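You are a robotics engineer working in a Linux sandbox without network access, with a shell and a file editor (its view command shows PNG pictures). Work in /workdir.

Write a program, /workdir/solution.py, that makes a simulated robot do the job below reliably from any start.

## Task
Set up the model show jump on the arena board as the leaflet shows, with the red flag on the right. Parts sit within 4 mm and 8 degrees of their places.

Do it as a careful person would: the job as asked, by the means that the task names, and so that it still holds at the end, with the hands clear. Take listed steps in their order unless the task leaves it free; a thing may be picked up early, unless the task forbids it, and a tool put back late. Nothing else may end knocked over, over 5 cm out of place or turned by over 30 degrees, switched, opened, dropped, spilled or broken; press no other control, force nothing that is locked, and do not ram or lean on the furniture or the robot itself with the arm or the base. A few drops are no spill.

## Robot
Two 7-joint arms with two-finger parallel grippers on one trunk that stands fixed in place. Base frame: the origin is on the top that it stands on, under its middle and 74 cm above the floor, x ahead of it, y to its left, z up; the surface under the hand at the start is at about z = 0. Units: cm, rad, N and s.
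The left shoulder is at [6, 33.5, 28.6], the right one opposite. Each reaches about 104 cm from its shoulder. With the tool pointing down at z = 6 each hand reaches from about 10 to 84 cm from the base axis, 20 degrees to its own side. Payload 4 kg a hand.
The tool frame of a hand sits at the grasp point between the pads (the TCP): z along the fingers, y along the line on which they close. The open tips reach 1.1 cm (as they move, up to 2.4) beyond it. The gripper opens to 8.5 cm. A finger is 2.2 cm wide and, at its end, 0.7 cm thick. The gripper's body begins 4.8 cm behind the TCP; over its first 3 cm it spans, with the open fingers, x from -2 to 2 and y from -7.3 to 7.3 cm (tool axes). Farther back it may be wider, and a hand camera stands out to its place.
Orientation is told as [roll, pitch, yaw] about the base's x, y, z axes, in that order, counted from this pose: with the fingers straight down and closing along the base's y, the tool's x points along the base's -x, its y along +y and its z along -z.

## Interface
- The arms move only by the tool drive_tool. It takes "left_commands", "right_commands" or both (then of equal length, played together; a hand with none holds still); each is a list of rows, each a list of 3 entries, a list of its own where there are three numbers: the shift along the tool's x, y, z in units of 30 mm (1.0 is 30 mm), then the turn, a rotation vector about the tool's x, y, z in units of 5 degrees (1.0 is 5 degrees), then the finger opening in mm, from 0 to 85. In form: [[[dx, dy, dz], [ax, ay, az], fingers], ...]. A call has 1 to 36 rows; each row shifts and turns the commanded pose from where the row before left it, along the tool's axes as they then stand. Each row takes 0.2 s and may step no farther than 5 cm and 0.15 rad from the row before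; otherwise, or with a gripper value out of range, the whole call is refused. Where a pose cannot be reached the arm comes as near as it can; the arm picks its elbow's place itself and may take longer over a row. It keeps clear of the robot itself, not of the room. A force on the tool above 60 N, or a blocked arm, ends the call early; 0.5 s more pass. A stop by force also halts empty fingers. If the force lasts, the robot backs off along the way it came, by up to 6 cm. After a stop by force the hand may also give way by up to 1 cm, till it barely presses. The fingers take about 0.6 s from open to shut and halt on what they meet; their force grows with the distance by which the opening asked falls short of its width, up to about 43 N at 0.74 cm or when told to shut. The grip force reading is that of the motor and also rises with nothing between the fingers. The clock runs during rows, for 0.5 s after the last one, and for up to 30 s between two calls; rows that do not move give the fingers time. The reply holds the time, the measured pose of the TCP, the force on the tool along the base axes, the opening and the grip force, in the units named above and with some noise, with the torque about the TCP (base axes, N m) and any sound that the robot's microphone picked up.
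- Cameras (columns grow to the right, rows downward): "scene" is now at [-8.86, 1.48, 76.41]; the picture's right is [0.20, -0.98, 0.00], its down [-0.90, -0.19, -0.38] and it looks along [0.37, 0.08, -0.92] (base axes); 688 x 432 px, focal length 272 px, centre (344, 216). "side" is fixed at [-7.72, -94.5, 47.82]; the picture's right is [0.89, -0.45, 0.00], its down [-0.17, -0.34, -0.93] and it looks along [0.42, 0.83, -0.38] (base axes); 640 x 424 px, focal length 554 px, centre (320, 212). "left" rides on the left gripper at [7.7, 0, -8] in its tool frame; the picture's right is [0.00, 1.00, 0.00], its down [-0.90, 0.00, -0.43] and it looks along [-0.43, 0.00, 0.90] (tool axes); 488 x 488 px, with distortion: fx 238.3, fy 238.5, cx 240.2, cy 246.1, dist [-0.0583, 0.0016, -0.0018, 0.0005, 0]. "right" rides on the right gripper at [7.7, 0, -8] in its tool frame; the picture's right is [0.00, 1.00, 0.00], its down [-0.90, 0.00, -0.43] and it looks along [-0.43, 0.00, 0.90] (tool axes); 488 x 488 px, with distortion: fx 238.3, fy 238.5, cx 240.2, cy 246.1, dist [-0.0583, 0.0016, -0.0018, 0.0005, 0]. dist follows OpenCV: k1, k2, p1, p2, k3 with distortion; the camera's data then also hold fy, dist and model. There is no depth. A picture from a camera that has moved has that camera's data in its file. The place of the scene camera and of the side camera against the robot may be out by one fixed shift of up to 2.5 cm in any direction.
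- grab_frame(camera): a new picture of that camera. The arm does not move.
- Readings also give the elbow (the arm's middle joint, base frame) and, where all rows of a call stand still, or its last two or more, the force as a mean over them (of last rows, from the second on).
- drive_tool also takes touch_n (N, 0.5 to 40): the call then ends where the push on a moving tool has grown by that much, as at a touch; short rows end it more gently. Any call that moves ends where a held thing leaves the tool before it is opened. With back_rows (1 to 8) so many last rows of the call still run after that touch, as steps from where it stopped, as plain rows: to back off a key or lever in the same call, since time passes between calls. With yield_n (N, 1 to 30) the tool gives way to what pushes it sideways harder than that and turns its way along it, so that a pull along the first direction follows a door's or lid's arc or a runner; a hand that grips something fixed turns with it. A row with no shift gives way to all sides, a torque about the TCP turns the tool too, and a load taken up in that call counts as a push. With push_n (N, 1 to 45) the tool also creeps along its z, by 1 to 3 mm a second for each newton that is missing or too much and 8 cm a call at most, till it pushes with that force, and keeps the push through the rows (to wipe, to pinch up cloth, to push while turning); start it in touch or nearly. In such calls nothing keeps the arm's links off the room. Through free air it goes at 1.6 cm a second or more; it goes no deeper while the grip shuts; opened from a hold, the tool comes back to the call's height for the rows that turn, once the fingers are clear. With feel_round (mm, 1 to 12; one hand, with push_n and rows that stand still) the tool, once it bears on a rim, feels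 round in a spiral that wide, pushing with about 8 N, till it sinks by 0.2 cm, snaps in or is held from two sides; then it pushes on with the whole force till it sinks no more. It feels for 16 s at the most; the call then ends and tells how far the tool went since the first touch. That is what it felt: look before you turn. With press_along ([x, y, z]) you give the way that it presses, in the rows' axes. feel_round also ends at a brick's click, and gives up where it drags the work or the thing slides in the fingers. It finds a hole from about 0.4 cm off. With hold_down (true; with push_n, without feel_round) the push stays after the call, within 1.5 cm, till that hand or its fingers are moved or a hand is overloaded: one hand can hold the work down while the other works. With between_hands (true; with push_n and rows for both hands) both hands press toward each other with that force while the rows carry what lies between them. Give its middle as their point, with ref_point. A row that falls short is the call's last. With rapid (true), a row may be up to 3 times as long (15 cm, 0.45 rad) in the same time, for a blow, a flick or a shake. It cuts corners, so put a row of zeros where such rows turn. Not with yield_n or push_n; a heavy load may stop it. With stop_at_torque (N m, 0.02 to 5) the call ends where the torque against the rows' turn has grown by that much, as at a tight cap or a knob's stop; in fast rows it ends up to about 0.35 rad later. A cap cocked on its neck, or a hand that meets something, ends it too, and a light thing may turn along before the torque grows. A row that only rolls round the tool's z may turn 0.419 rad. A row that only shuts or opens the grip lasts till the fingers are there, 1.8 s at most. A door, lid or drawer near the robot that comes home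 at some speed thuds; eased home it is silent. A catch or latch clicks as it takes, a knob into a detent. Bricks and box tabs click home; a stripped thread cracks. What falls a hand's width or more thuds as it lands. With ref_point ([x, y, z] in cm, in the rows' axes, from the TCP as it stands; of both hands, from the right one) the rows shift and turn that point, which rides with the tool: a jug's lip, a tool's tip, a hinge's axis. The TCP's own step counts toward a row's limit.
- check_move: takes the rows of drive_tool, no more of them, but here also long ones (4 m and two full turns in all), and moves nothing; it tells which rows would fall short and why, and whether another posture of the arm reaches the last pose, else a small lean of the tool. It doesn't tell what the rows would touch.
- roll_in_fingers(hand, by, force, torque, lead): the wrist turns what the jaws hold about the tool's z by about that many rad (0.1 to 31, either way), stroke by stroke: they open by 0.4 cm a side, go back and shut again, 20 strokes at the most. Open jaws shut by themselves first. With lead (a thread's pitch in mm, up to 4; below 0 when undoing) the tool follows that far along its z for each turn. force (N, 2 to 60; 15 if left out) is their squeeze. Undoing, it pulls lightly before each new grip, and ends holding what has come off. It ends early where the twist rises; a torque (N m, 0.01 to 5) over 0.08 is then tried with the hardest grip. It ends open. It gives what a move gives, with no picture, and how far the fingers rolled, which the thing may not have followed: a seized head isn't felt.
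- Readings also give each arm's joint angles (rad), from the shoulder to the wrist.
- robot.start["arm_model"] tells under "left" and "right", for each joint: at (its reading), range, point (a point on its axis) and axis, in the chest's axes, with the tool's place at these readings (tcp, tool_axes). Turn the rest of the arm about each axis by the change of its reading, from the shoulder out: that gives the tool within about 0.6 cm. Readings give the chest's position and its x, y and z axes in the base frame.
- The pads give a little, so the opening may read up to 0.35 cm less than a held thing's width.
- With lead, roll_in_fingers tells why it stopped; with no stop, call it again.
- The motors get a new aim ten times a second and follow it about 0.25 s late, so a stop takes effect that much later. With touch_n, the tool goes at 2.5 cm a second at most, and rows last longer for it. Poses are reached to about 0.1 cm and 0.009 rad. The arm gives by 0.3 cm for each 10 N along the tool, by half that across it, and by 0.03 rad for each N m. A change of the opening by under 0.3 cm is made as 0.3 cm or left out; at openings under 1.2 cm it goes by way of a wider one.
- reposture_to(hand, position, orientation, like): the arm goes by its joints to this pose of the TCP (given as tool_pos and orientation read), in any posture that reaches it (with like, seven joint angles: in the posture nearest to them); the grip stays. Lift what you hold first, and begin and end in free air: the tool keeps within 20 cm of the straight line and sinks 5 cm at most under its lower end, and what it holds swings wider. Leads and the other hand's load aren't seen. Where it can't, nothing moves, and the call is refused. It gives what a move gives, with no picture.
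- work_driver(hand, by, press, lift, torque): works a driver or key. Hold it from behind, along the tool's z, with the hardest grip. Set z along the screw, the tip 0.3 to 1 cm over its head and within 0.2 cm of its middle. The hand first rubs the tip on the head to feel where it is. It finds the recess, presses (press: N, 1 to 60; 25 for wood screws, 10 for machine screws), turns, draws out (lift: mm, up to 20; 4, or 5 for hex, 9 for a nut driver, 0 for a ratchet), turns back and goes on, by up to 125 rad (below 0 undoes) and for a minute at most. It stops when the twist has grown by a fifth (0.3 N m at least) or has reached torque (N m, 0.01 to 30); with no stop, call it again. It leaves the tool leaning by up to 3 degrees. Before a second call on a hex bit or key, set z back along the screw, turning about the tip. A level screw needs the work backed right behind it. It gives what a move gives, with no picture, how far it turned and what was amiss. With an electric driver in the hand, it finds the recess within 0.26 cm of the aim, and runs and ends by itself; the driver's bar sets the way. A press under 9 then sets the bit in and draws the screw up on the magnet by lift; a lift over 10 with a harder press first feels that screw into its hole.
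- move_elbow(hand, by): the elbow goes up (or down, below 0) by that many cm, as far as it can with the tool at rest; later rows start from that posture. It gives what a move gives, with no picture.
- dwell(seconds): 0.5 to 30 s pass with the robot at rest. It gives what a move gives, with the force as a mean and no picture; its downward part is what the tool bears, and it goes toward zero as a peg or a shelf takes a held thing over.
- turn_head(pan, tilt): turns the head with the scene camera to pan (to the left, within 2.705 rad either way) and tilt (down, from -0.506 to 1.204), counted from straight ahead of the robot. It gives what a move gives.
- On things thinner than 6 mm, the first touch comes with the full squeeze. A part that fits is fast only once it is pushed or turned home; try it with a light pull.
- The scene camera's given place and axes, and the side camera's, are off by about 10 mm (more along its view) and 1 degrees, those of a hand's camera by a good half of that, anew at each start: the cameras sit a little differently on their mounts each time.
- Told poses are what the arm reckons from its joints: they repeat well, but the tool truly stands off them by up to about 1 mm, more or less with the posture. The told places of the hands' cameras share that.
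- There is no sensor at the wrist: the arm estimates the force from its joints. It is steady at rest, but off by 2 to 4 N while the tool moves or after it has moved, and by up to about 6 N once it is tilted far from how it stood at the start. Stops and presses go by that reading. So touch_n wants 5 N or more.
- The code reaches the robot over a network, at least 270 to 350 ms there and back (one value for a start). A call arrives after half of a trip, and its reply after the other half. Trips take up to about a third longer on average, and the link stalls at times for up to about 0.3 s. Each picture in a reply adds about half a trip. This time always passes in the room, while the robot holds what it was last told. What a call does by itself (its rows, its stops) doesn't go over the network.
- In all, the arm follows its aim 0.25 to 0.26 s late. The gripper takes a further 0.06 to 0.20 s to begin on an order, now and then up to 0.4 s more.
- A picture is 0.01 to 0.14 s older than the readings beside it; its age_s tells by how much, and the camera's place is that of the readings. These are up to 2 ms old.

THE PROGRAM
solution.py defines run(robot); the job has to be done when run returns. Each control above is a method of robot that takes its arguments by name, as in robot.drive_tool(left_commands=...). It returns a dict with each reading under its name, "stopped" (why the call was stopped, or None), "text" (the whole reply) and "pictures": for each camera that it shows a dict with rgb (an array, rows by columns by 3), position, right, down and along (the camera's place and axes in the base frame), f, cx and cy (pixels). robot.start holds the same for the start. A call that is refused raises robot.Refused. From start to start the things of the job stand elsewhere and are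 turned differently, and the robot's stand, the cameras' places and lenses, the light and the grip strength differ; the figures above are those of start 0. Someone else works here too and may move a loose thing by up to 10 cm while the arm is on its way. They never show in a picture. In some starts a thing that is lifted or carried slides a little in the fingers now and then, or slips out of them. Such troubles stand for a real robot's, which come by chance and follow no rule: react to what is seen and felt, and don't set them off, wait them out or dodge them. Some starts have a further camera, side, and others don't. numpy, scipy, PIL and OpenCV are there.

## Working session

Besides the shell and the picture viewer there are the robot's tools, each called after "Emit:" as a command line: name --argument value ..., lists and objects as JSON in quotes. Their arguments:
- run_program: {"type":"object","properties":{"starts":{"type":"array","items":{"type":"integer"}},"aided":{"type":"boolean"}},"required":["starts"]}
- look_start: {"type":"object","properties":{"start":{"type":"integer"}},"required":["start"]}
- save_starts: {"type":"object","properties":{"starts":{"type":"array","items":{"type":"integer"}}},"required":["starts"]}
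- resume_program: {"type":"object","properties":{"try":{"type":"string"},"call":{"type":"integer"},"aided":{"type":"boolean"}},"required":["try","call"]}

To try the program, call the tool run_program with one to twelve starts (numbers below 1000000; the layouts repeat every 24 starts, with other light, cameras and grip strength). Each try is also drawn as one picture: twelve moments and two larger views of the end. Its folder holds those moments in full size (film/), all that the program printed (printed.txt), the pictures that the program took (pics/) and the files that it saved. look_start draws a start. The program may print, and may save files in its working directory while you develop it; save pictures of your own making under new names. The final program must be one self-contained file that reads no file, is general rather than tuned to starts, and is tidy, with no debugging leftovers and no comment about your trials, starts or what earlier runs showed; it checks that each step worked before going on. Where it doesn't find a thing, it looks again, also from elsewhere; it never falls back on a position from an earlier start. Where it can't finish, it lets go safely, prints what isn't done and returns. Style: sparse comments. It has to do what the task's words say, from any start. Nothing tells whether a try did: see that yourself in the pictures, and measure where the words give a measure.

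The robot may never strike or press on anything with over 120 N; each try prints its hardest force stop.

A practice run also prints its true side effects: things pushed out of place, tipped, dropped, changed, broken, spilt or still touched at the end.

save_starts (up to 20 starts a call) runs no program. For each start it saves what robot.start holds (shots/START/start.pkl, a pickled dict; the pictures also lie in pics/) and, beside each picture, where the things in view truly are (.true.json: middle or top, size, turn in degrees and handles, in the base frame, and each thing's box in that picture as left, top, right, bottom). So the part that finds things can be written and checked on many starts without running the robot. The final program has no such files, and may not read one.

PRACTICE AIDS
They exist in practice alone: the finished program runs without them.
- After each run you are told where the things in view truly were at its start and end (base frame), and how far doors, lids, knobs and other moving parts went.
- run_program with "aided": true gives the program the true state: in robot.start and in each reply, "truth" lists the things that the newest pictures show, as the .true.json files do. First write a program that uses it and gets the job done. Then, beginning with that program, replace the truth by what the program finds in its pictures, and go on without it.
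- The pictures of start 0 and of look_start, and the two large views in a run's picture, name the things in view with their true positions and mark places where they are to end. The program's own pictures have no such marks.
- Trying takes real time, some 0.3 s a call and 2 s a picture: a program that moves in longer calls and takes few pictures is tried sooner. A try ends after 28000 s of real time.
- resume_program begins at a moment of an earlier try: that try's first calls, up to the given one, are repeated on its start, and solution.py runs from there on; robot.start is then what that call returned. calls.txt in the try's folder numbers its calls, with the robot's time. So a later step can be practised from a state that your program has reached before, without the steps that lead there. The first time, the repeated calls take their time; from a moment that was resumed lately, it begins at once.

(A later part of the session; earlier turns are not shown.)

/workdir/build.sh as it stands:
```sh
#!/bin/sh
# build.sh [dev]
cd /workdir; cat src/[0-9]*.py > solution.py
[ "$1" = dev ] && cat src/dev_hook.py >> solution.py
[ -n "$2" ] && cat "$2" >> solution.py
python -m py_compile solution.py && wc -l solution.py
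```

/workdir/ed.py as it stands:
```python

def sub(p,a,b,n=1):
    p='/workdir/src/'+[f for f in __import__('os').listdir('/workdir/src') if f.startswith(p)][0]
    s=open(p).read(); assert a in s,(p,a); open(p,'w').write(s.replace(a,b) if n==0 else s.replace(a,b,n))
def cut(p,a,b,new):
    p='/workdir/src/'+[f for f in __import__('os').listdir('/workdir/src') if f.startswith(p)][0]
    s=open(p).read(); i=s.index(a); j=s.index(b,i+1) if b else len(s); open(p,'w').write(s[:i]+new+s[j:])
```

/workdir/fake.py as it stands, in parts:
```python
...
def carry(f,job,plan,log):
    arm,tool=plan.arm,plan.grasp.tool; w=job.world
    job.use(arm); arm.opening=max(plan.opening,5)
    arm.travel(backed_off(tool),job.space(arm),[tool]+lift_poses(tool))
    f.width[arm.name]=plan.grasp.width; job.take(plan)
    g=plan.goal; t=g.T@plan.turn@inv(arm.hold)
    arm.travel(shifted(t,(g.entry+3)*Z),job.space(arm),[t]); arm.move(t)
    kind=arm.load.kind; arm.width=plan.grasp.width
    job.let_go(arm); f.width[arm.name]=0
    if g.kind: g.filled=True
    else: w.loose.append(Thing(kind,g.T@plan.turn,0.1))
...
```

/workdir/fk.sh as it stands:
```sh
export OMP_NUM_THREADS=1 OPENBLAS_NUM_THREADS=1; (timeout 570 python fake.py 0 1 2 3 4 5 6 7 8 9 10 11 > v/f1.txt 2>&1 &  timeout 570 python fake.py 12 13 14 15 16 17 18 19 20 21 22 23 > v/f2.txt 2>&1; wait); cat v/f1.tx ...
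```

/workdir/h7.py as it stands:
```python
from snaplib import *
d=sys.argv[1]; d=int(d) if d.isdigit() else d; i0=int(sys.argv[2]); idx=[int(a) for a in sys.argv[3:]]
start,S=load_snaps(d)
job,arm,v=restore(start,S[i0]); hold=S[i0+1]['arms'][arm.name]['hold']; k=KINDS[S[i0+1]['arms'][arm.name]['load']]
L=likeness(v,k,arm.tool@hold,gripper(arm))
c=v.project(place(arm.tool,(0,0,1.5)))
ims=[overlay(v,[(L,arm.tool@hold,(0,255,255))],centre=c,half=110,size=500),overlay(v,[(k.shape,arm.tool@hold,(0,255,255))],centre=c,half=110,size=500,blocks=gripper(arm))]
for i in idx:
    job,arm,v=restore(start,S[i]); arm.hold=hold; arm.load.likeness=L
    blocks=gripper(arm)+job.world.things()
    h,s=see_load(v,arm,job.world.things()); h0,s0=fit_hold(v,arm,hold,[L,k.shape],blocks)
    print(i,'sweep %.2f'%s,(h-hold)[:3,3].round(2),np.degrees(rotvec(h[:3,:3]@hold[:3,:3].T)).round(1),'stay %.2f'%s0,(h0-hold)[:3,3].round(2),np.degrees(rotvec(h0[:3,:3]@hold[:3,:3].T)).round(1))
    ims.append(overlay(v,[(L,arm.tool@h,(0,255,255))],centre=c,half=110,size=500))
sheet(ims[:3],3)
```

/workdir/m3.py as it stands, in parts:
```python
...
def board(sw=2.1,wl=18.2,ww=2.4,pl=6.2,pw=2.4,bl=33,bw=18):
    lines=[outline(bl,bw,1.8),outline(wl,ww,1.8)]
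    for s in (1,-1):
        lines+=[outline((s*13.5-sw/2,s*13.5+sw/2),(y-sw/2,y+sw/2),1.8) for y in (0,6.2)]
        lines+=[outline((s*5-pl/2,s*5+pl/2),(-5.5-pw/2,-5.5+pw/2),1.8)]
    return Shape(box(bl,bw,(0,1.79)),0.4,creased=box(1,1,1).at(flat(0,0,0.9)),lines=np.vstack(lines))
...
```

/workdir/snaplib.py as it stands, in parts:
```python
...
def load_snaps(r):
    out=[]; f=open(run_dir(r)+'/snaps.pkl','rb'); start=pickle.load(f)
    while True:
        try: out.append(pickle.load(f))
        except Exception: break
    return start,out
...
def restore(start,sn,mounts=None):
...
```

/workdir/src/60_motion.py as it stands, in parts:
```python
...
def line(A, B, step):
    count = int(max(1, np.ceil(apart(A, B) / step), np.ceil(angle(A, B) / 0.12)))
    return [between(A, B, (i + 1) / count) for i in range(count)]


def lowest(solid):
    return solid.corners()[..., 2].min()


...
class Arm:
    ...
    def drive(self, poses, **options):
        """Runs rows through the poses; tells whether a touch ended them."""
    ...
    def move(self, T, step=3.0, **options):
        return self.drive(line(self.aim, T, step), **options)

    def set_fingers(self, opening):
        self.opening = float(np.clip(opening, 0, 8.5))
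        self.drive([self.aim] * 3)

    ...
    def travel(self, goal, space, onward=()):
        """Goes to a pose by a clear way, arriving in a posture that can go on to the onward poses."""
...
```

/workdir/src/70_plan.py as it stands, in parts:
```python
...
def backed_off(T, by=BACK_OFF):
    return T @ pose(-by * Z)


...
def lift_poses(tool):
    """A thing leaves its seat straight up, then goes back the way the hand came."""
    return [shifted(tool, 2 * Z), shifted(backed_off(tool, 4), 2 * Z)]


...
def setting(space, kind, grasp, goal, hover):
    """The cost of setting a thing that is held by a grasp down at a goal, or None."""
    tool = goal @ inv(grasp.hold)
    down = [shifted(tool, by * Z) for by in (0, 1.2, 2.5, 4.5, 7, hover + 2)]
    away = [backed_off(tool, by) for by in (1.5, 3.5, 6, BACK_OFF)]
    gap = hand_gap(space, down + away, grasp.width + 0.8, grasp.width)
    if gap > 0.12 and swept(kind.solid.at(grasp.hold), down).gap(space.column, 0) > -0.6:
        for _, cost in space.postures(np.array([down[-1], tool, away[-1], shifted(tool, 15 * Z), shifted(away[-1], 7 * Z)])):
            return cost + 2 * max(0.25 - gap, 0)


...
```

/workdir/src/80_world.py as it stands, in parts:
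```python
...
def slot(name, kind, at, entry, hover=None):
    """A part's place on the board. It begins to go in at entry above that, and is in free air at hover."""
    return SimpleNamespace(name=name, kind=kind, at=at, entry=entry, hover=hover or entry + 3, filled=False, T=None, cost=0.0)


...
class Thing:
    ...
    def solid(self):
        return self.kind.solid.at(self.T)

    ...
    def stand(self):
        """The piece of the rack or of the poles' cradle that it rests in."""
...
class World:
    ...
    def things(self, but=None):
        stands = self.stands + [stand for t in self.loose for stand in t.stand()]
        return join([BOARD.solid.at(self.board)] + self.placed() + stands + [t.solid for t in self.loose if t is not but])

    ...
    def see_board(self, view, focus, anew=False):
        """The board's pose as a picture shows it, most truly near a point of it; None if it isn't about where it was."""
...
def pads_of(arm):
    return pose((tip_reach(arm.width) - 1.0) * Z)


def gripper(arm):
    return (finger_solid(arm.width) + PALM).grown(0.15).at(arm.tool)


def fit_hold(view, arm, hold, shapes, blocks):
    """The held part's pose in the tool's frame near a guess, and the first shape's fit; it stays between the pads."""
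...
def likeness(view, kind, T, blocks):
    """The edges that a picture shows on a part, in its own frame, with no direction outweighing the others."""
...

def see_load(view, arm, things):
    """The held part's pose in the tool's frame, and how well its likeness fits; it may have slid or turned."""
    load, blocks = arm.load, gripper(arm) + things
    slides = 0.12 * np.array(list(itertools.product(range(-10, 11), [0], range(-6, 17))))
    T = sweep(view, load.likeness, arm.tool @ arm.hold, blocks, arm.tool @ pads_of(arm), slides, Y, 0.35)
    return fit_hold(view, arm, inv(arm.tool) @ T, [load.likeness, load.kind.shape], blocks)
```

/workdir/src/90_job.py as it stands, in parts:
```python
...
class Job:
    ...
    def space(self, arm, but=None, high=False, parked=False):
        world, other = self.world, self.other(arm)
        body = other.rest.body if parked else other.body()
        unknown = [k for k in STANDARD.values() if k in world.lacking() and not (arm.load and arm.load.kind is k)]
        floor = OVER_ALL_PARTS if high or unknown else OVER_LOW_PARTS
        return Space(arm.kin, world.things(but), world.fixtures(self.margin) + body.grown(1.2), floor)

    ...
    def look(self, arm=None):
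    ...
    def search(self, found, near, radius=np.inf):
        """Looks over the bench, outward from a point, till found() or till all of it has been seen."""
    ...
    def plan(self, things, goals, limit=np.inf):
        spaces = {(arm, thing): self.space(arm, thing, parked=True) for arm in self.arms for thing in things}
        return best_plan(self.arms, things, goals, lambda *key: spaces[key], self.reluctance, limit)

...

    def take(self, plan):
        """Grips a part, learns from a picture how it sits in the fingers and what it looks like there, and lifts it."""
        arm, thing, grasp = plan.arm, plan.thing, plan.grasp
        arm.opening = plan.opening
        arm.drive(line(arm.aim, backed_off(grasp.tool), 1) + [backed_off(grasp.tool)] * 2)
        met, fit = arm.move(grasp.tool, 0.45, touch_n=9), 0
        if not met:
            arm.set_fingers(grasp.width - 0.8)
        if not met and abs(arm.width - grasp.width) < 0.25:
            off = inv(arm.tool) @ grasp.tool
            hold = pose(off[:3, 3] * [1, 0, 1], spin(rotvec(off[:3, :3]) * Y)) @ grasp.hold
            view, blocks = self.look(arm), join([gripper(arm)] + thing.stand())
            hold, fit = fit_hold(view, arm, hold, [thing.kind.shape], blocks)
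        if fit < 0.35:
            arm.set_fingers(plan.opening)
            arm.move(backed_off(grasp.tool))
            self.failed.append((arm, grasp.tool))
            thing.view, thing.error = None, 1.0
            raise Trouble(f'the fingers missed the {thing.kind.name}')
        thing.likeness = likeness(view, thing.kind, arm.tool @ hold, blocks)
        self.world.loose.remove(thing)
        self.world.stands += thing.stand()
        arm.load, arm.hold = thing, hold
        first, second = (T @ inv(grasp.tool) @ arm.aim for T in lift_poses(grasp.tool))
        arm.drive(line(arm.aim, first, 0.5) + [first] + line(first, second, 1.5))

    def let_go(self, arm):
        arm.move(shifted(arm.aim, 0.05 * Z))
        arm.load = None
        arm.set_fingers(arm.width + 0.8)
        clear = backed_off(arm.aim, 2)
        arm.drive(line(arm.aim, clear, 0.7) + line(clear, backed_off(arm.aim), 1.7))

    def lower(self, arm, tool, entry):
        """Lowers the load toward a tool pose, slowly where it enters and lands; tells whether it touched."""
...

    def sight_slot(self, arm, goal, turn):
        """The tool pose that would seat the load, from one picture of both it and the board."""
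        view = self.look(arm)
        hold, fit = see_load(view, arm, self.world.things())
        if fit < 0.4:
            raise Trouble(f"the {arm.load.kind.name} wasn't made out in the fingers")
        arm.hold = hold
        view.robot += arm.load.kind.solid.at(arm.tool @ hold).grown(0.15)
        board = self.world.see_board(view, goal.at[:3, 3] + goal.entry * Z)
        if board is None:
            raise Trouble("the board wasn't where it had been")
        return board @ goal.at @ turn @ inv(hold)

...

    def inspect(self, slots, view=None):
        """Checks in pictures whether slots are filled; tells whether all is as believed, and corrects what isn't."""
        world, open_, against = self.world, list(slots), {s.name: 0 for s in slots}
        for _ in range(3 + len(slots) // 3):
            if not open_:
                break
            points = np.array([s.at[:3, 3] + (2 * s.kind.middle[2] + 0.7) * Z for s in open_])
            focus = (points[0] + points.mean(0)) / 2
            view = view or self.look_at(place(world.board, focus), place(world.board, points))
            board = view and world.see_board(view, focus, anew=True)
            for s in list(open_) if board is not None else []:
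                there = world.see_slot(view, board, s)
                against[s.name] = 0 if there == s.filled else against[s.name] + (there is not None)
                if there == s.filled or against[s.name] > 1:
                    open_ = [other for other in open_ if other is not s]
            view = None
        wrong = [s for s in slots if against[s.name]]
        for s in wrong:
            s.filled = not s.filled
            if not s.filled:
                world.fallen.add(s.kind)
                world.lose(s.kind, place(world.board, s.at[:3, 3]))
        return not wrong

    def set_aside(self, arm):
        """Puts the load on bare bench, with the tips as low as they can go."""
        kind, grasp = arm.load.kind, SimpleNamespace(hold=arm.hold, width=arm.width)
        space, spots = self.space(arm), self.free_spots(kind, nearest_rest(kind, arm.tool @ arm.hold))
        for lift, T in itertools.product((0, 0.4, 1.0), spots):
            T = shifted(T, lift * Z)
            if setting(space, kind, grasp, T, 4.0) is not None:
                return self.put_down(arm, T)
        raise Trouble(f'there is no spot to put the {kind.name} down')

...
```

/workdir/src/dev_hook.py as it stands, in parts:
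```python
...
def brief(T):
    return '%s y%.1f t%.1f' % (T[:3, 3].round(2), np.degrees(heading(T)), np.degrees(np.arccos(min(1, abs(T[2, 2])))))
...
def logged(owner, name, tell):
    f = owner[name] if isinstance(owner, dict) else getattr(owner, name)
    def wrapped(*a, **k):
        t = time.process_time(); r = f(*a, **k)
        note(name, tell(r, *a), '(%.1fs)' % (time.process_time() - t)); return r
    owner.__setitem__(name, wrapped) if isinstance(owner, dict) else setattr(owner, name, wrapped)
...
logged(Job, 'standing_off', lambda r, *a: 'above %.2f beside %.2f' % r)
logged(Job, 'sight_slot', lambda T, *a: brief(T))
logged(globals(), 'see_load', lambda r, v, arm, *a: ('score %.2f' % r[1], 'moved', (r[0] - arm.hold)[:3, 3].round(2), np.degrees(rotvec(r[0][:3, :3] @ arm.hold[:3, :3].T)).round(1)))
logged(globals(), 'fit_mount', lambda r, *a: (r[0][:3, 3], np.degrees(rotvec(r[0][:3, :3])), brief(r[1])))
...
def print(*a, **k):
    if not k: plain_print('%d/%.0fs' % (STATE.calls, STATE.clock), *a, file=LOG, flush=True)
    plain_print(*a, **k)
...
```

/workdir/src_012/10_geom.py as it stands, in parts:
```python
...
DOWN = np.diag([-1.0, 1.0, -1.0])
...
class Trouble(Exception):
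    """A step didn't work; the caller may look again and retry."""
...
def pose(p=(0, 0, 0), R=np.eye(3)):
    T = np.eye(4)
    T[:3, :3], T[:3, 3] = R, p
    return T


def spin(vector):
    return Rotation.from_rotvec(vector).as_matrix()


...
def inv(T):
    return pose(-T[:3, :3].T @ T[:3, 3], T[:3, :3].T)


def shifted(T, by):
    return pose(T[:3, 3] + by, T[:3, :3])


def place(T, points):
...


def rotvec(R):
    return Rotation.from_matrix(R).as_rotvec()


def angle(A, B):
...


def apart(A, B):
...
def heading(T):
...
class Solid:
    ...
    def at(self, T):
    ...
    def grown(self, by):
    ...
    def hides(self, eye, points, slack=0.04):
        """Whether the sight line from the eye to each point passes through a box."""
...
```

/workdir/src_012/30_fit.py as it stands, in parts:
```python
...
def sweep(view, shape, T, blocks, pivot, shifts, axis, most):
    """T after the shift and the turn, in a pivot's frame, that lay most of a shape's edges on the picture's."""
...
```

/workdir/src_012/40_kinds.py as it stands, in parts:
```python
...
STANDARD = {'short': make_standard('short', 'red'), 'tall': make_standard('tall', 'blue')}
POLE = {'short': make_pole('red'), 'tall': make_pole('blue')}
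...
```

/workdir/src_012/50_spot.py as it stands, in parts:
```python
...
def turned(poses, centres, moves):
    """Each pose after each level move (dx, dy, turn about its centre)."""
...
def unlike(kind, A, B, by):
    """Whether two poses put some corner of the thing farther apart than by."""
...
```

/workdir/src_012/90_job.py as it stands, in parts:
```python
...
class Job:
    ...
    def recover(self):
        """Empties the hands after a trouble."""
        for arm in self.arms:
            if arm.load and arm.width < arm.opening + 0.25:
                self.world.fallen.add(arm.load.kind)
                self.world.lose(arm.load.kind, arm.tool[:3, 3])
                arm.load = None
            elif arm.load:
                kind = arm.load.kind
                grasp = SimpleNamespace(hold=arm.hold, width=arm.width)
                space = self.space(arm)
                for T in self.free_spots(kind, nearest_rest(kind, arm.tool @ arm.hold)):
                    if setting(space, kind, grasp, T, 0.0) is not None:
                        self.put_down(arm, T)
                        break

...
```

View /workdir/v/a.png

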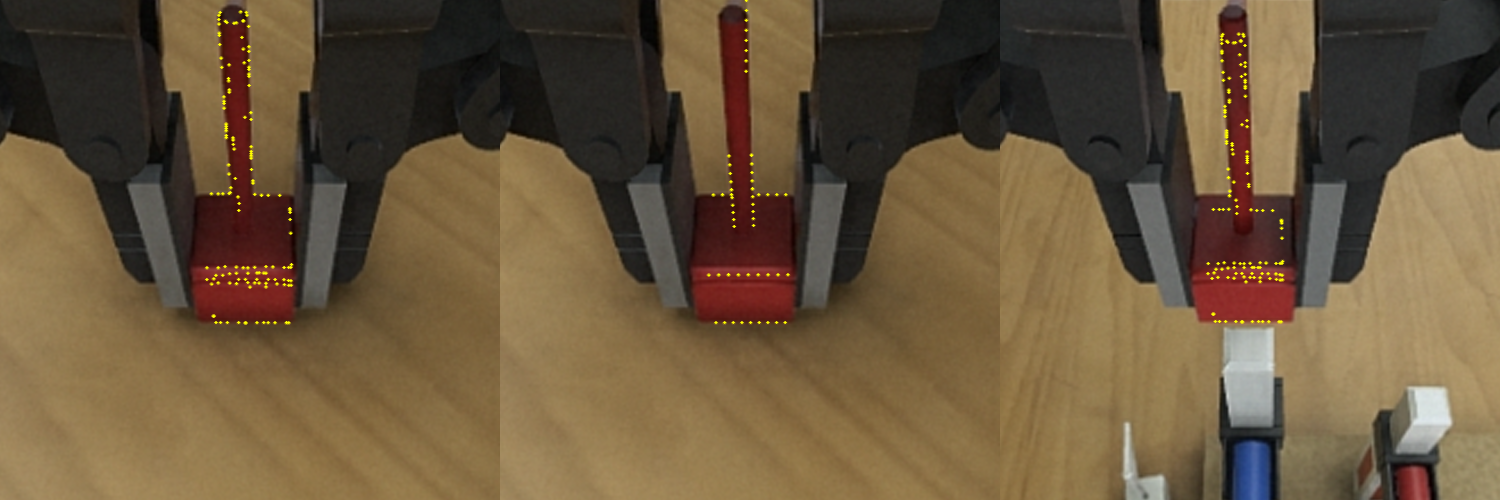

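```bash
cd /workdir && export OMP_NUM_THREADS=1 && cat > h8.py <<'EOF'
from snaplib import *
# signed offset of the load from its seat in each sight_slot picture, in the tool's frame and as a turn
import re
for d in sys.argv[2:]:
  d=int(d) if d.isdigit() else d
  start,S=load_snaps(d)
  for i,sn in enumerate(S[:-1]):
    if 'sight_slot' not in sn['where']: continue
    a=sn['arms'][sn['cam']]
    if not re.search(sys.argv[1],a['load']): continue
    job,arm,v=restore(start,sn); k=arm.load.kind; w=job.world
    hold=S[i+1]['arms'][arm.name]['hold']; T=arm.tool@hold
    s=min((s for s in w.slots if s.kind is k and not s.filled),key=lambda s:apart(w.board@s.at,T))
    B=w.see_board(v,s.at[:3,3]+s.entry*Z)
    if B is None: print(i,'no board'); continue
    G=min((B@s.at@A for A in k.alike),key=lambda G:angle(G,T))
    off=(T-G)[:3,3]; yaw=spin(Z*heading(arm.tool@pose(R=DOWN)))@DOWN
    print(i,s.name[4:].ljust(32),arm.name[0],'w%.1f'%arm.width,'tool-xy',(off@yaw)[:2].round(2),'up %.2f'%off[2],'turn',np.degrees(rotvec(T[:3,:3]@G[:3,:3].T)@yaw).round(1),'hold',hold[:3,3].round(2))
EOF
python h8.py 'planter|wall' 13
```

```text
12 wall                             r w2.2 tool-xy [ 0.05 -0.03] up 3.54 turn [ 0.1 -0.4 -0.3] hold [0.79 0.13 4.63]
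13 wall                             r w2.2 tool-xy [0.02 0.03] up 1.39 turn [0.1 0.1 0.1] hold [0.79 0.14 4.63]
14 wall                             r w2.2 tool-xy [-0.15 -0.02] up 0.02 turn [0.2 0.2 0.2] hold [0.84 0.12 4.74]
18 right planter                    r w6.0 tool-xy [-0.28  0.05] up 3.31 turn [-0.1 -0.7 -0.2] hold [-0.06  0.09  2.54]
19 right planter                    r w6.0 tool-xy [-0.01  0.04] up 1.26 turn [-0.2  0.4 -0.2] hold [-0.05  0.05  2.57]
20 right planter                    r w6.0 tool-xy [-0.06  0.02] up 0.29 turn [-0.2  0.3 -0.3] hold [-0.06  0.07  2.55]
21 right planter                    r w6.0 tool-xy [-0.01  0.02] up 1.44 turn [-0.2 -0.1 -0.1] hold [-0.06  0.07  2.61]
22 right planter                    r w6.0 tool-xy [ 0.02 -0.06] up 0.43 turn [ 0.   0.  -0.3] hold [-0.06  0.03  2.59]
23 right planter                    r w6.0 tool-xy [0.04 0.05] up 1.37 turn [0.2 0.1 0.3] hold [-0.04  0.04  2.58]
24 right planter                    r w6.0 tool-xy [-0.06 -0.05] up 0.36 turn [0.2 0.3 0.2] hold [-0.02  0.06  2.57]
25 right planter                    r w6.0 tool-xy [-0.14 -0.04] up 0.02 turn [-0.1 -0.4  0.3] hold [-0.04  0.06  2.45]
29 left planter                     l w6.0 tool-xy [-0.1   0.06] up 3.39 turn [ 0.1 -0.3  0.1] hold [0.01 0.01 2.76]
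30 left planter                     l w6.0 tool-xy [-0.04  0.01] up 1.43 turn [ 0.1 -0.1  0. ] hold [0.03 0.01 2.75]
31 left planter                     l w6.0 tool-xy [0.02 0.07] up 0.45 turn [ 0.1 -0.1  0.1] hold [0.03 0.08 2.67]
32 left planter                     l w6.0 tool-xy [-0.01 -0.06] up 1.36 turn [ 0.2 -0.2 -0. ] hold [-0.    0.06  2.71]
33 left planter                     l w6.0 tool-xy [0.   0.02] up 0.44 turn [ 0.1 -0.2  0. ] hold [0.   0.06 2.68]
34 left planter                     l w6.0 tool-xy [-0.   -0.03] up 1.40 turn [-0.2 -0.1 -0. ] hold [-0.01  0.03  2.7 ]
35 left planter                     l w6.0 tool-xy [0.01 0.03] up 0.45 turn [-0.2 -0.1 -0. ] hold [0.02 0.04 2.69]
36 left planter                     l w6.0 tool-xy [-0.11 -0.01] up 0.02 turn [-0.  -0.4 -0. ] hold [-0.08  0.07  2.64]
```

```bash
cd /workdir && grep "drive" runs/013_start16/log.txt | awk -F/ '$1>59 && $1<78' | cut -c1-420 | sed 's/q \[[^]]*\]//'
```

```text
60/168s     drive r <module>>take 8 [ 48.14 -19.15   8.65] y-9.7 t0.3 err [-0.05 -0.02 -0.01] 0.21 w 6.01 F [0.3, 0.6, -1.5]   
61/173s     drive r fit_in>travel 18 [25.28 -3.15  7.2 ] y0.1 t0.3 err [-0.02 -0.07 -0.15] 0.47 w 6.01 F [-0.4, -1.2, 1.6]   
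63/175s     drive r fit_in>poise 5 [25.52 -3.16  5.2 ] y0.0 t0.5 err [-0.01 -0.05 -0.09] 0.27 w 6.01 F [0.3, -1.0, 2.4]   
65/179s     drive r fit_in>lower 16 [25.48 -3.13  4.23] y0.1 t0.5 err [-0.05 -0.05  0.88] 0.29 w 6.01 F [-1.0, -0.4, 0.5]  TOUCH 
67/182s     drive r fit_in>poise 5 [25.6  -3.15  5.41] y0.0 t0.3 err [ 0.05 -0.03  0.07] 0.25 w 6.01 F [0.7, -0.7, -0.5]   
69/186s     drive r fit_in>lower 18 [25.6  -3.11  4.36] y0.1 t0.1 err [ 0.02 -0.    1.15] 0.24 w 6.01 F [-0.1, 1.0, 1.2]  TOUCH 
71/188s     drive r fit_in>poise 4 [25.62 -3.19  5.32] y-0.4 t0.3 err [ 0.03 -0.02 -0.01] 0.33 w 6.01 F [-1.2, 0.2, -0.5]   
73/192s     drive r fit_in>lower 17 [25.49 -3.1   4.3 ] y-0.4 t0.3 err [-0.07  0.07  1.  ] 0.23 w 6.01 F [1.1, -0.3, 1.1]  TOUCH 
75/210s     drive r <module>>fit_in 4 [25.55 -3.07  3.84] y-0.6 t0.4 err [ 0.06  0.03 -0.46] 0.68 w 6.01 F [5.8, -3.3, 9.9]   right joints allow a turn about the tool's z of: [3.142, -5.236] | the right tool went since the first touch: [0.06, 0.02, -0.42]
77/212s     drive r let_go>move 1 [25.51 -3.06  3.84] y-0.3 t0.4 err [-0.04  0.01 -0.05] 0.29 w 6.01 F [2.5, -3.0, 9.9]   
```

```bash
cd /workdir && cat > v/e2.py <<'EOF'
import sys; sys.path.insert(0,'/workdir')
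from ed import *
cut('80',"def see_load",None,'''def see_load(view, arm, things):
    """The held part's pose in the tool's frame, and how well its likeness fits; it may have slid or turned."""
    shapes, blocks = [arm.load.likeness, arm.load.kind.shape], gripper(arm) + things
    still = fit_hold(view, arm, arm.hold, shapes, blocks)
    start = shifted(arm.hold, (still[0] - arm.hold)[1, 3] * Y)
    slides = 0.12 * np.array(list(itertools.product(range(-10, 11), [0], range(-6, 17))))
    T = sweep(view, shapes[0], arm.tool @ start, blocks, arm.tool @ pads_of(arm), slides, Y, 0.35)
    slid = fit_hold(view, arm, inv(arm.tool) @ T, shapes, blocks)
    return slid if slid[1] > still[1] + 0.05 else still
''')
cut('90',"    def take(self, plan)","    def let_go",'''    def study(self, arm, thing, hold):
        """How a gripped part sits in the fingers, or None if it isn't there; notes its likeness unless it is hidden."""
        view, others = self.look(arm), self.world.things(thing)
        thing.likeness = thing.kind.shape
        if others.hides(view.eye, place(arm.tool @ hold, thing.kind.shape.points)).mean() > 0.45:
            return hold
        hold, fit = fit_hold(view, arm, hold, [thing.kind.shape], gripper(arm) + others)
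        if fit > 0.35:
            thing.likeness = likeness(view, thing.kind, arm.tool @ hold, gripper(arm) + others)
            return hold

    def take(self, plan):
        arm, thing, grasp = plan.arm, plan.thing, plan.grasp
        arm.opening, hold = plan.opening, None
        arm.drive(line(arm.aim, backed_off(grasp.tool), 1) + [backed_off(grasp.tool)] * 2)
        if not arm.move(grasp.tool, 0.45, touch_n=9):
            arm.set_fingers(grasp.width - 0.8)
            off = inv(arm.tool) @ grasp.tool
            if abs(arm.width - grasp.width) < 0.25:
                hold = self.study(arm, thing, pose(off[:3, 3] * [1, 0, 1], spin(rotvec(off[:3, :3]) * Y)) @ grasp.hold)
        if hold is None:
            arm.set_fingers(plan.opening)
            arm.move(backed_off(grasp.tool))
            self.failed.append((arm, grasp.tool))
            thing.view, thing.error = None, 1.0
            raise Trouble(f'the fingers missed the {thing.kind.name}')
        self.world.loose.remove(thing)
        self.world.stands += thing.stand()
        arm.load, arm.hold = thing, hold
        first, second = (T @ inv(grasp.tool) @ arm.aim for T in lift_poses(grasp.tool))
        arm.drive(line(arm.aim, first, 0.5) + [first] + line(first, second, 1.5))

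''')
cut('90',"    def sight_slot","    def inspect",'''    def sight_slot(self, plan):
        """The tool pose that would seat the load, from one picture of both it and the board."""
        arm, goal, view = plan.arm, plan.goal, self.look(plan.arm)
        hold, fit = see_load(view, arm, self.world.things())
        if fit < 0.4:
            raise Trouble(f"the {goal.kind.name} wasn't made out in the fingers")
        arm.hold = hold
        view.robot += goal.kind.solid.at(arm.tool @ hold).grown(0.15)
        board = self.world.see_board(view, goal.at[:3, 3] + goal.entry * Z)
        if board is None:
            raise Trouble("the board wasn't where it had been")
        return board @ goal.at @ plan.turn @ inv(hold)

    def poise(self, plan, tool):
        """Brings the load just over its slot, looking till it stands right; gives the tool pose that would seat it."""
        arm, goal, kind = plan.arm, plan.goal, plan.goal.kind
        for _ in range(4):
            slid = unlike(kind, arm.hold, plan.grasp.hold, 0.3)
            if slid and setting(self.space(arm), kind, arm, tool @ arm.hold, goal.entry) is None:
                raise Trouble(f'the {kind.name} has slid too far in the fingers')
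            over = shifted(tool, (goal.entry + 0.9) * Z)
            rise = lowest(kind.solid.at(over @ arm.hold)) - lowest(kind.solid.at(arm.tool @ arm.hold))
            up, across = shifted(arm.aim, max(rise, 0) * Z), shifted(over, max(-rise, 0) * Z)
            met = arm.drive(line(arm.aim, up, 0.5) + line(up, across, 1.0) + line(across, over, 0.7), touch_n=9)
            before, tool = tool, self.sight_slot(plan)
            if not met and not unlike(kind, before @ arm.hold, tool @ arm.hold, 0.4):
                return tool
        raise Trouble(f"the {kind.name} didn't come to rest over its place")

    def standing_off(self, arm, tool):
        """How far the load's foot is above the seat that a tool pose gives it, and how far beside it."""
        foot = place(arm.hold, arm.load.kind.foot)
        off = place(arm.tool, foot) - place(tool, foot)
        return min(off[:, 2].max(), off[:, 2].mean() + 0.15), np.linalg.norm(off[:, :2].mean(0))

    def fit_in(self, plan):
        """Seats the load in its slot. One that lands on the rim is lifted and aimed anew, or feels its way in."""
        arm, goal, world = plan.arm, plan.goal, self.world
        tool = world.board @ goal.at @ plan.turn @ inv(arm.hold)
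        for _ in range(3):
            arm.travel(shifted(tool, goal.hover * Z), self.space(arm), [tool])
            self.unsure = [goal] + [s for s in world.slots if s.filled]
            before, tool = tool, self.sight_slot(plan)
            if apart(before, tool) < 1.5:
                break
        home = min(0.45, 0.55 * goal.entry)
        for attempt in range(7):
            tool = self.poise(plan, tool)
            aside = spin(2.4 * attempt * Z) @ X * 0.04 * np.sqrt(max(attempt - 1, 0))
            if not self.lower(arm, shifted(tool, aside), goal.entry):
                break
            tool = self.sight_slot(plan)
            above, beside = self.standing_off(arm, tool)
            entered = above < goal.entry - 0.45
            if above > home and goal.kind not in POLE.values() and (entered or attempt and goal.kind not in STANDARD.values()):
                feel = {} if entered else {'feel_round': 2}
                arm.drive([arm.aim] * 4, push_n=9, press_along=(-arm.aim[2, :3]).tolist(), **feel)
                tool = self.sight_slot(plan)
                above, beside = self.standing_off(arm, tool)
            if above < home and beside < 0.35:
                self.let_go(arm)
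                goal.filled, self.unsure = True, []
                self.inspect([goal], self.look(arm))
                return
        self.failed += [(arm, tool), (arm, plan.grasp.tool)]
        raise Trouble(f"{goal.name} didn't go home")

''')
sub('90',"        kind, grasp = arm.load.kind, SimpleNamespace(hold=arm.hold, width=arm.width)\n","        kind = arm.load.kind\n")
sub('90',"setting(space, kind, grasp, T, 4.0)","setting(space, kind, arm, T, 4.0)")
sub('70','"""The cost of setting a thing that is held by a grasp down at a goal, or None."""','"""The cost of setting a thing down at a goal, or None; the grasp tells its hold and the fingers\' width."""')
sub('dev_hook',"logged(Job, 'sight_slot', lambda T, *a: brief(T))","logged(Job, 'sight_slot', lambda T, j, p: (brief(T), 'off', (place(p.arm.tool @ p.arm.hold, (0, 0, 0)) - place(T @ p.arm.hold, (0, 0, 0))).round(2).tolist()))")
sub('dev_hook',"'moved', (r[0] - arm.hold)[:3, 3].round(2), np.degrees(rotvec(r[0][:3, :3] @ arm.hold[:3, :3].T)).round(1)))","'moved', (r[0] - arm.hold)[:3, 3].round(2).tolist(), np.degrees(rotvec(r[0][:3, :3] @ arm.hold[:3, :3].T)).round(1).tolist()))")
EOF
python v/e2.py && ./build.sh dev && export OMP_NUM_THREADS=1 && python h7.py 13 113 114 115 116 117 && sed -i 's/f.width\[arm.name\]=plan.grasp.width; job.take(plan)/f.width[arm.name]=plan.grasp.width; job.study=lambda a,t,h: h; job.take(plan)/; s/(g.entry+3)\*Z/g.hover*Z/' fake.py && sh fk.sh | cut -c1-330
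```

```text
2141 solution.py
114 sweep 0.83 [-0.   -0.12  0.03] [ 0.  -0.2 -0. ] stay 0.83 [-0.   -0.12  0.03] [ 0.  -0.2 -0. ]
115 sweep 0.83 [-0.02 -0.12  0.03] [ 0.  -0.2  0. ] stay 0.60 [-0.02 -0.03  0.03] [-0.  -0.2 -0. ]
116 sweep 0.85 [-0.05 -0.08 -0.01] [-0.  -0.2  0. ] stay 0.85 [-0.05 -0.08 -0.01] [-0.  -0.2  0. ]
117 sweep 0.85 [ 0.   -0.09 -0.  ] [-0.  -0.1  0. ] stay 0.85 [ 0.   -0.09 -0.  ] [-0.  -0.1  0. ]
0 done sim 513 cpu 7 room 0.13 rest [  1. -59.] wall:l0 plan:r0* plan:r0* stan:l0* stan:l0 stan:l0 stan:l0 cup:l0 cup:r0* cup:r0 cup:r12 pole:r0 pole:r0 flag:r0 flag:r0
1 done sim 428 cpu 6 room 0.12 rest [  1. -59.] wall:r0 plan:r0 plan:r0 stan:l0 stan:l0 stan:l0 stan:l0 cup:l0 cup:l0* cup:l0 cup:l12 pole:l0 pole:l0 flag:l0 flag:l0
2 done sim 504 cpu 16 room 0.11 rest [ 30. -24.] wall:l0 plan:r0 plan:r12 stan:l0 stan:l45(c3.3) stan:l0 stan:l12 cup:l0* cup:l0 cup:l12* cup>STAGE:l24(c6.3)[9s] cup:l37 pole:l0 pole:l0 flag:l0 flag:l12
3 done sim 461 cpu 7 room 0.12 rest [  1. -59.] wall:l0 plan:l0 plan:r0 stan:l0* stan:l12 stan:l0 stan:l24 cup:l0 cup:l0 cup:r0 cup:r37 pole:l12 pole:l0 flag:l0 flag:l12*
4 done sim 466 cpu 7 room 0.10 rest [  1. -59.] wall:l12 plan:r0 plan:r0 stan:l0 stan:l0 stan:l0 stan:l0 cup:l0* cup:l0 cup:l0* cup:l45(c3.6) pole:l0 pole:l0* flag:l0 flag:l0
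5 done sim 471 cpu 9 room 0.12 rest [  1. -59.] wall:l0 plan:l0 plan:l12 stan:l0 stan:l0 stan:l0 stan:l0 cup:l0 cup:l0 cup:l12 cup:l0 pole:l24 pole:l12 flag:r0* flag>STAGE:r37(c5.1) flag:l0
6 done sim 456 cpu 7 room 0.10 rest [  1. -59.] wall:l0 plan:l0 plan:l24 stan:l0 stan:l0 stan:l0 stan:l0 cup:l0 cup:l0* cup:r0 cup:r12 pole:l12 pole:l12 flag:r0* flag:r12
7 done sim 478 cpu 7 room 0.11 rest [  1. -59.] wall:l0 plan:r0 plan:r24 stan:l0 stan:l0 stan:l0 stan:l0 cup:l0 cup:r0 cup:r0 cup:r12 pole:l24(c3.1) pole:l12 flag:l0 flag:l0
8 done sim 465 cpu 6 room 0.10 rest [  1. -59.] wall:r0 plan:r0 plan:r0 stan:l0* stan:l0 stan:l0 stan:l0 cup:l0 cup:r0 cup:r0 cup:r0 pole:l12 pole:l12 flag:r0* flag:l0*
9 done sim 449 cpu 6 room 0.10 rest [  1. -59.] wall:r0 plan:r0 plan:l0 stan:l0 stan:l0 stan:l0 stan:l0 cup:r0 cup:r0 cup:l12 cup:r37(c3.1) pole:r0 pole:r0 flag:r12 flag:r0
10 done sim 451 cpu 6 room 0.10 rest [  1. -59.] wall:l0 plan:r0* plan:r0 stan:l0 stan:l0 stan:l0 stan:l0 cup:l0* cup:l0 cup:l0 cup:l12 pole:l0 pole:l0 flag:l0 flag:l0*
11 done sim 469 cpu 7 room 0.11 rest [  1. -59.] wall:l0 plan:l0 plan:l0 stan:l0 stan:l0 stan:l0 stan:l0* cup:l0 cup:l0 cup:l0 cup:r0* pole:r24(c3.1) pole:l12* flag:l0 flag:r0
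12 done sim 533 cpu 11 room 0.12 rest [  1. -59.] wall:l24 plan:l0* plan>STAGE:l37(c4.5) plan:r0* stan:l0 stan:l0* stan:l0 stan:l0 cup:l0 cup:l0 cup:r0 cup:r0* pole:l12* pole:l0 flag:r0 flag:r0
13 done sim 441 cpu 8 room 0.11 rest [  1. -59.] wall:r24 plan:r12 plan:r12 stan:r0 stan:r0 stan:r0 stan:r0 cup:r0 cup:r0 cup:l12 cup:r24 pole:r0 pole:r0 flag:r0 flag:r0
14 done sim 493 cpu 11 room 0.10 rest [  1. -59.] wall:l12 plan:l0 plan>STAGE:r24(c4.3) plan:l0 stan:l0 stan:l0 stan:l0 stan:l12 cup:l0* cup:l0 cup:l12 cup:l12(c3.8)* pole:l12 pole:l12 flag:l0* flag:l0
15 FAIL sim 388 cpu 12 room 0.11 rest [ 30. -24.] wall:l0 plan:l12 plan:r0* stan:l0 stan:l0 stan:l0 stan:l0 cup:l0 cup:l0 cup:r0* cup:r12 pole:l0 pole:l0 TROUBLE no way to take the red flag
16 done sim 508 cpu 12 room 0.11 rest [  1. -59.] wall:r12 plan:r0 plan:l0 stan:l0 stan:l0 stan:l0 stan:l0 cup:l0 cup:l0 cup:r0 cup:r0 pole:r12 pole:l12 flag:r0* flag>STAGE:r45(c6.8) flag:l0*
17 done sim 416 cpu 7 room 0.11 rest [  1. -59.] wall:l0 plan:l0 plan:l12(c3.0) stan:l0 stan:l0 stan:l0 stan:l0 cup:l0* cup:l0 cup:l0 cup:l0 pole:l12 pole:l0* flag:l0 flag:l0
18 done sim 511 cpu 15 room 0.09 rest [  1. -59.] wall:l0 plan:r0 plan:r0 stan:l0 stan:l37(c4.9)* stan:l0 stan:l24 cup:l0 cup:l0 cup:r0* cup>STAGE:r12(c4.7)[7s] cup:r24 pole:l12* pole:l0 flag:l0 flag:l24*
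19 done sim 479 cpu 7 room 0.10 rest [  1. -59.] wall:r0 plan:r0 plan:r12 stan:l0 stan:l12 stan:l0* stan:l24* cup:l0* cup:l0 cup:l12 cup:l37 pole:l0* pole:l0* flag:r12* flag:r0
20 done sim 458 cpu 11 room 0.10 rest [  1. -59.] wall:r0 plan:r0 plan:r0 stan:l0 stan:l12 stan:l0 stan:l12 cup:l0 cup:l0 cup:l12 cup>STAGE:l0(c4.1) cup:l24 pole:l0 pole:l12 flag:l12 flag:l0
21 done sim 536 cpu 7 room 0.11 rest [  1. -59.] wall:l0 plan:l0 plan:r0 stan:l0 stan:l0* stan:l0* stan:l0 cup:l0* cup:r0* cup:r0 cup:l12 pole:r12 pole:r12 flag:r0 flag:r0
22 done sim 470 cpu 7 room 0.11 rest [  1. -59.] wall:l12 plan:r0 plan:r0 stan:l0 stan:l12 stan:l0 stan:l0 cup:l0 cup:l0 cup:l12 cup:r0 pole:l12 pole:l12 flag:r0 flag:l12
23 done sim 445 cpu 11 room 0.13 rest [ 30. -24.] wall:l0* plan:l0 plan:l24 stan:l0 stan:l0 stan:l0 stan:l12 cup:l0 cup:l0 cup:l0 cup:l37(c4.3) pole:l0 pole:l0 flag:l0* flag:l12*
```

```bash
cd /workdir && ls runs/013_start16 && tail -5 runs/013_start16/printed.txt && du -sh runs/013_start16 && df -h /workdir | tail -1 && cat truthlib.py
```

```text
calls.txt
film
film.png
log.txt
pics
printed.txt
snaps.pkl
solution.py
Trying again: the fingers missed the short standard.
Trying again: the fingers missed the short standard.
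Trying again: the fingers missed the short standard.
The jump is set up.
sim 1052 s, real 916 s, 133 pictures
91M	runs/013_start16
/dev/vda        252G  2.1G   80G   3% /
from devlib import *
from scipy.optimize import least_squares
def kind_of(n):
    return {'arena board':BOARD,'short standard':STANDARD['short'],'tall standard':STANDARD['tall'],'jump cup':CUP,'red striped pole':POLE['short'],'blue striped pole':POLE['tall'],'brick wall':WALL,'flower planter':PLANTER,'white flag':FLAG[-1],'red flag':FLAG[1]}.get(n)
def true_pose(t):
    k=kind_of(t['name'])
    return flat(*t['centre'],rad(t['yaw']))@pose(-k.middle)
def robot_solids(st,kin,cam):
    out=[TRUNK]
    for h in HANDS:
        T=tool_of(st,h); w=st[h+'_grip_width']
        out+=[kin[h].base]
        out+=[(finger_solid(w)+PALM).at(T)] if h==cam else [hand_solid(w).at(T),kin[h].links(np.array(st[h+'_joint angles']))]
    return join(out)
def kin_of(d):
    chest=pose(d['chest position'],np.array(d['chest axes']).T)
    return {h:Kinematics(d['arm_model'][h],chest) for h in HANDS}
def load_start(s):
    d=pickle.load(open(f'/workdir/shots/{s}/start.pkl','rb')); tr={}
    for c in ('scene','left','right','side'):
        f=glob.glob(f'/workdir/shots/{s}/pics/*{c}*.true.json')
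        j=json.load(open(f[0])); tr[c]=j if isinstance(j,list) else j.get('things',j)
    return d,tr
```

Emit:
run_program --starts '[24,26,28]' --aided true

```text
start 24: the program ran to its end; ended at 789 s after 313 calls; force stops 0; side effects: none; picture: runs/014_start24/film.png
truly, at the start (base frame, cm): arena board middle [25.2, -3.1, 0.9], turned 4.0 degrees; short standard middle [41.9, 28.1, 6.6], turned -87.0 degrees; jump cup middle [30.1, -35.9, 0.8], turned 102.0 degrees; short standard middle [42.5, 16.9, 6.6], turned -87.0 degrees; jump cup middle [36.2, -39.1, 0.8], turned -56.0 degrees; red striped pole middle [26.3, 26.0, 1.8], turned -115.0 degrees; tall standard middle [41.6, 33.7, 8.6], turned -87.0 degrees; jump cup middle [45.2, -40.3, 0.8], turned 32.0 degrees; tall standard middle [42.2, 22.5, 8.6], turned -87.0 degrees; jump cup middle [16.8, -21.6, 0.8], turned -74.0 degrees; blue striped pole middle [30.8, 23.8, 1.8], turned -115.0 degrees; brick wall middle [27.8, -25.0, 2.5], turned 140.0 degrees; flower planter middle [41.4, -23.2, 1.6], turned 23.0 degrees; white flag middle [42.3, -32.1, 3.0], turned -15.0 degrees; flower planter middle [54.6, -48.6, 1.6], turned -22.0 degrees; red flag middle [49.2, -27.9, 3.0], turned 11.0 degrees
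truly, at the end (base frame, cm): arena board middle [25.4, -3.1, 0.9], turned 4.0 degrees; short standard middle [11.9, -3.9, 6.7], turned -177.0 degrees; jump cup middle [12.9, -3.9, 8.9], turned 4.0 degrees; short standard middle [38.8, -2.2, 6.7], turned 94.0 degrees; jump cup middle [37.8, -2.3, 8.9], turned -176.0 degrees; red striped pole middle [25.3, -3.1, 9.1], turned 3.0 degrees; tall standard middle [11.5, 2.3, 8.7], turned -176.0 degrees; jump cup middle [37.4, 3.9, 11.9], turned -177.0 degrees; tall standard middle [38.4, 4.0, 8.7], turned -87.0 degrees; jump cup middle [12.6, 2.3, 11.9], turned 4.0 degrees; blue striped pole middle [25.0, 3.1, 12.1], turned 4.0 degrees; brick wall middle [25.4, -3.1, 3.8], turned -176.0 degrees; flower planter middle [30.7, -8.3, 2.9], turned 4.0 degrees; white flag middle [10.5, 2.2, 18.4], turned -177.0 degrees; flower planter middle [20.7, -8.9, 2.9], turned -176.0 degrees; red flag middle [39.4, 4.0, 18.4], turned 4.0 degrees
The jump is set up.
sim 789 s, real 778 s, 104 pictures

start 26: the program ran to its end; ended at 99 s after 26 calls; force stops 1, the hardest at 64 N; side effects: none; picture: runs/014_start26/film.png
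truly, at the start (base frame, cm): arena board middle [29.8, 24.1, 0.9], turned -40.0 degrees; short standard middle [58.9, 32.5, 6.6], turned -144.0 degrees; jump cup middle [14.6, 1.3, 0.8], turned -36.0 degrees; short standard middle [49.7, 26.0, 6.6], turned -144.0 degrees; jump cup middle [27.2, -4.0, 0.8], turned 20.0 degrees; red striped pole middle [46.7, 48.5, 1.8], turned -158.0 degrees; tall standard middle [63.4, 35.8, 8.6], turned -144.0 degrees; jump cup middle [7.5, -5.6, 0.8], turned 152.0 degrees; tall standard middle [54.3, 29.3, 8.6], turned -144.0 degrees; jump cup middle [15.5, -7.3, 0.8], turned -10.0 degrees; blue striped pole middle [48.5, 43.8, 1.8], turned -158.0 degrees; brick wall middle [-8.5, -16.1, 2.5], turned -8.0 degrees; flower planter middle [26.0, -30.3, 1.6], turned 112.0 degrees; white flag middle [26.5, -17.5, 3.0], turned -179.0 degrees; flower planter middle [11.2, 13.2, 1.6], turned 172.0 degrees; red flag middle [11.7, -12.9, 3.0], turned 143.0 degrees
truly, at the end (base frame, cm): arena board middle [29.8, 24.1, 0.9], turned -40.0 degrees; short standard middle [58.9, 32.5, 6.6], turned -144.0 degrees; jump cup middle [14.6, 1.3, 0.8], turned -36.0 degrees; short standard middle [49.7, 26.0, 6.6], turned -144.0 degrees; jump cup middle [27.2, -4.0, 0.8], turned 20.0 degrees; red striped pole middle [46.7, 48.5, 1.8], turned -158.0 degrees; tall standard middle [63.4, 35.8, 8.6], turned -144.0 degrees; jump cup middle [7.5, -5.6, 0.8], turned 152.0 degrees; tall standard middle [54.3, 29.3, 8.6], turned -144.0 degrees; jump cup middle [15.5, -7.3, 0.8], turned -10.0 degrees; blue striped pole middle [48.5, 43.8, 1.8], turned -158.0 degrees; brick wall middle [-8.5, -16.1, 2.5], turned -8.0 degrees; flower planter middle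 [26.0, -30.3, 1.6], turned 112.0 degrees; white flag middle [26.5, -17.5, 3.0], turned -179.0 degrees; flower planter middle [11.2, 13.2, 1.6], turned 172.0 degrees; red flag middle [11.7, -12.9, 3.0], turned 143.0 degrees
Stopping: the right arm stopped (right hand): the force on the tool passed its limit at 64 N (the readings are from after the stop); the commanded pose is now the measured one.
Not done: the wall, the right planter, the left planter, the right short standard, the left short standard, the right tall standard, the left tall standard, the cup on the right short standard, the cup on the left short standard, the cup on the right tall standard, the cup on the left tall standard, the red pole, the blue pole, the red flag, the white flag.
sim 99 s, real 95 s, 10 pictures

start 28: the program ran to its end; ended at 901 s after 352 calls; force stops 0; side effects: none; picture: runs/014_start28/film.png
truly, at the start (base frame, cm): arena board middle [28.3, 22.5, 0.9], turned -100.0 degrees; short standard middle [42.3, 57.7, 6.6], turned -105.0 degrees; jump cup middle [16.4, -4.2, 0.8], turned -127.0 degrees; short standard middle [39.4, 46.9, 6.6], turned -105.0 degrees; jump cup middle [40.8, -20.1, 0.8], turned 8.0 degrees; red striped pole middle [22.0, 57.3, 1.8], turned -106.0 degrees; tall standard middle [43.7, 63.1, 8.6], turned -105.0 degrees; jump cup middle [35.8, 0.4, 0.8], turned 164.0 degrees; tall standard middle [40.8, 52.3, 8.6], turned -105.0 degrees; jump cup middle [40.9, -28.4, 0.8], turned 167.0 degrees; blue striped pole middle [26.8, 55.9, 1.8], turned -106.0 degrees; brick wall middle [18.0, -18.4, 2.5], turned 172.0 degrees; flower planter middle [42.1, 0.1, 1.6], turned -91.0 degrees; white flag middle [51.3, -6.9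, 3.0], turned -163.0 degrees; flower planter middle [47.3, 14.8, 1.6], turned -179.0 degrees; red flag middle [26.5, -9.8, 3.0], turned -107.0 degrees
truly, at the end (base frame, cm): arena board middle [28.3, 22.5, 0.9], turned -100.0 degrees; short standard middle [25.8, 9.2, 6.7], turned -101.0 degrees; jump cup middle [26.0, 10.2, 8.9], turned 79.0 degrees; short standard middle [30.7, 35.7, 6.7], turned 169.0 degrees; jump cup middle [36.6, 33.6, 11.9], turned -101.0 degrees; red striped pole middle [28.3, 22.4, 9.1], turned 80.0 degrees; tall standard middle [31.9, 8.1, 8.7], turned -100.0 degrees; jump cup middle [32.2, 9.1, 11.9], turned 79.0 degrees; tall standard middle [36.8, 34.6, 8.7], turned -101.0 degrees; jump cup middle [30.5, 34.7, 8.9], turned -101.0 degrees; blue striped pole middle [34.4, 21.4, 12.1], turned -100.0 degrees; brick wall middle [28.3, 22.5, 3.8], turned -100.0 degrees; flower planter middle [22.0, 18.6, 2.9], turned -101.0 degrees; white flag middle [37.0, 35.6, 18.4], turned 79.0 degrees; flower planter middle [23.7, 28.4, 2.9], turned -100.0 degrees; red flag middle [31.8, 7.1, 18.4], turned -100.0 degrees
The jump is set up.
sim 901 s, real 889 s, 117 pictures
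```

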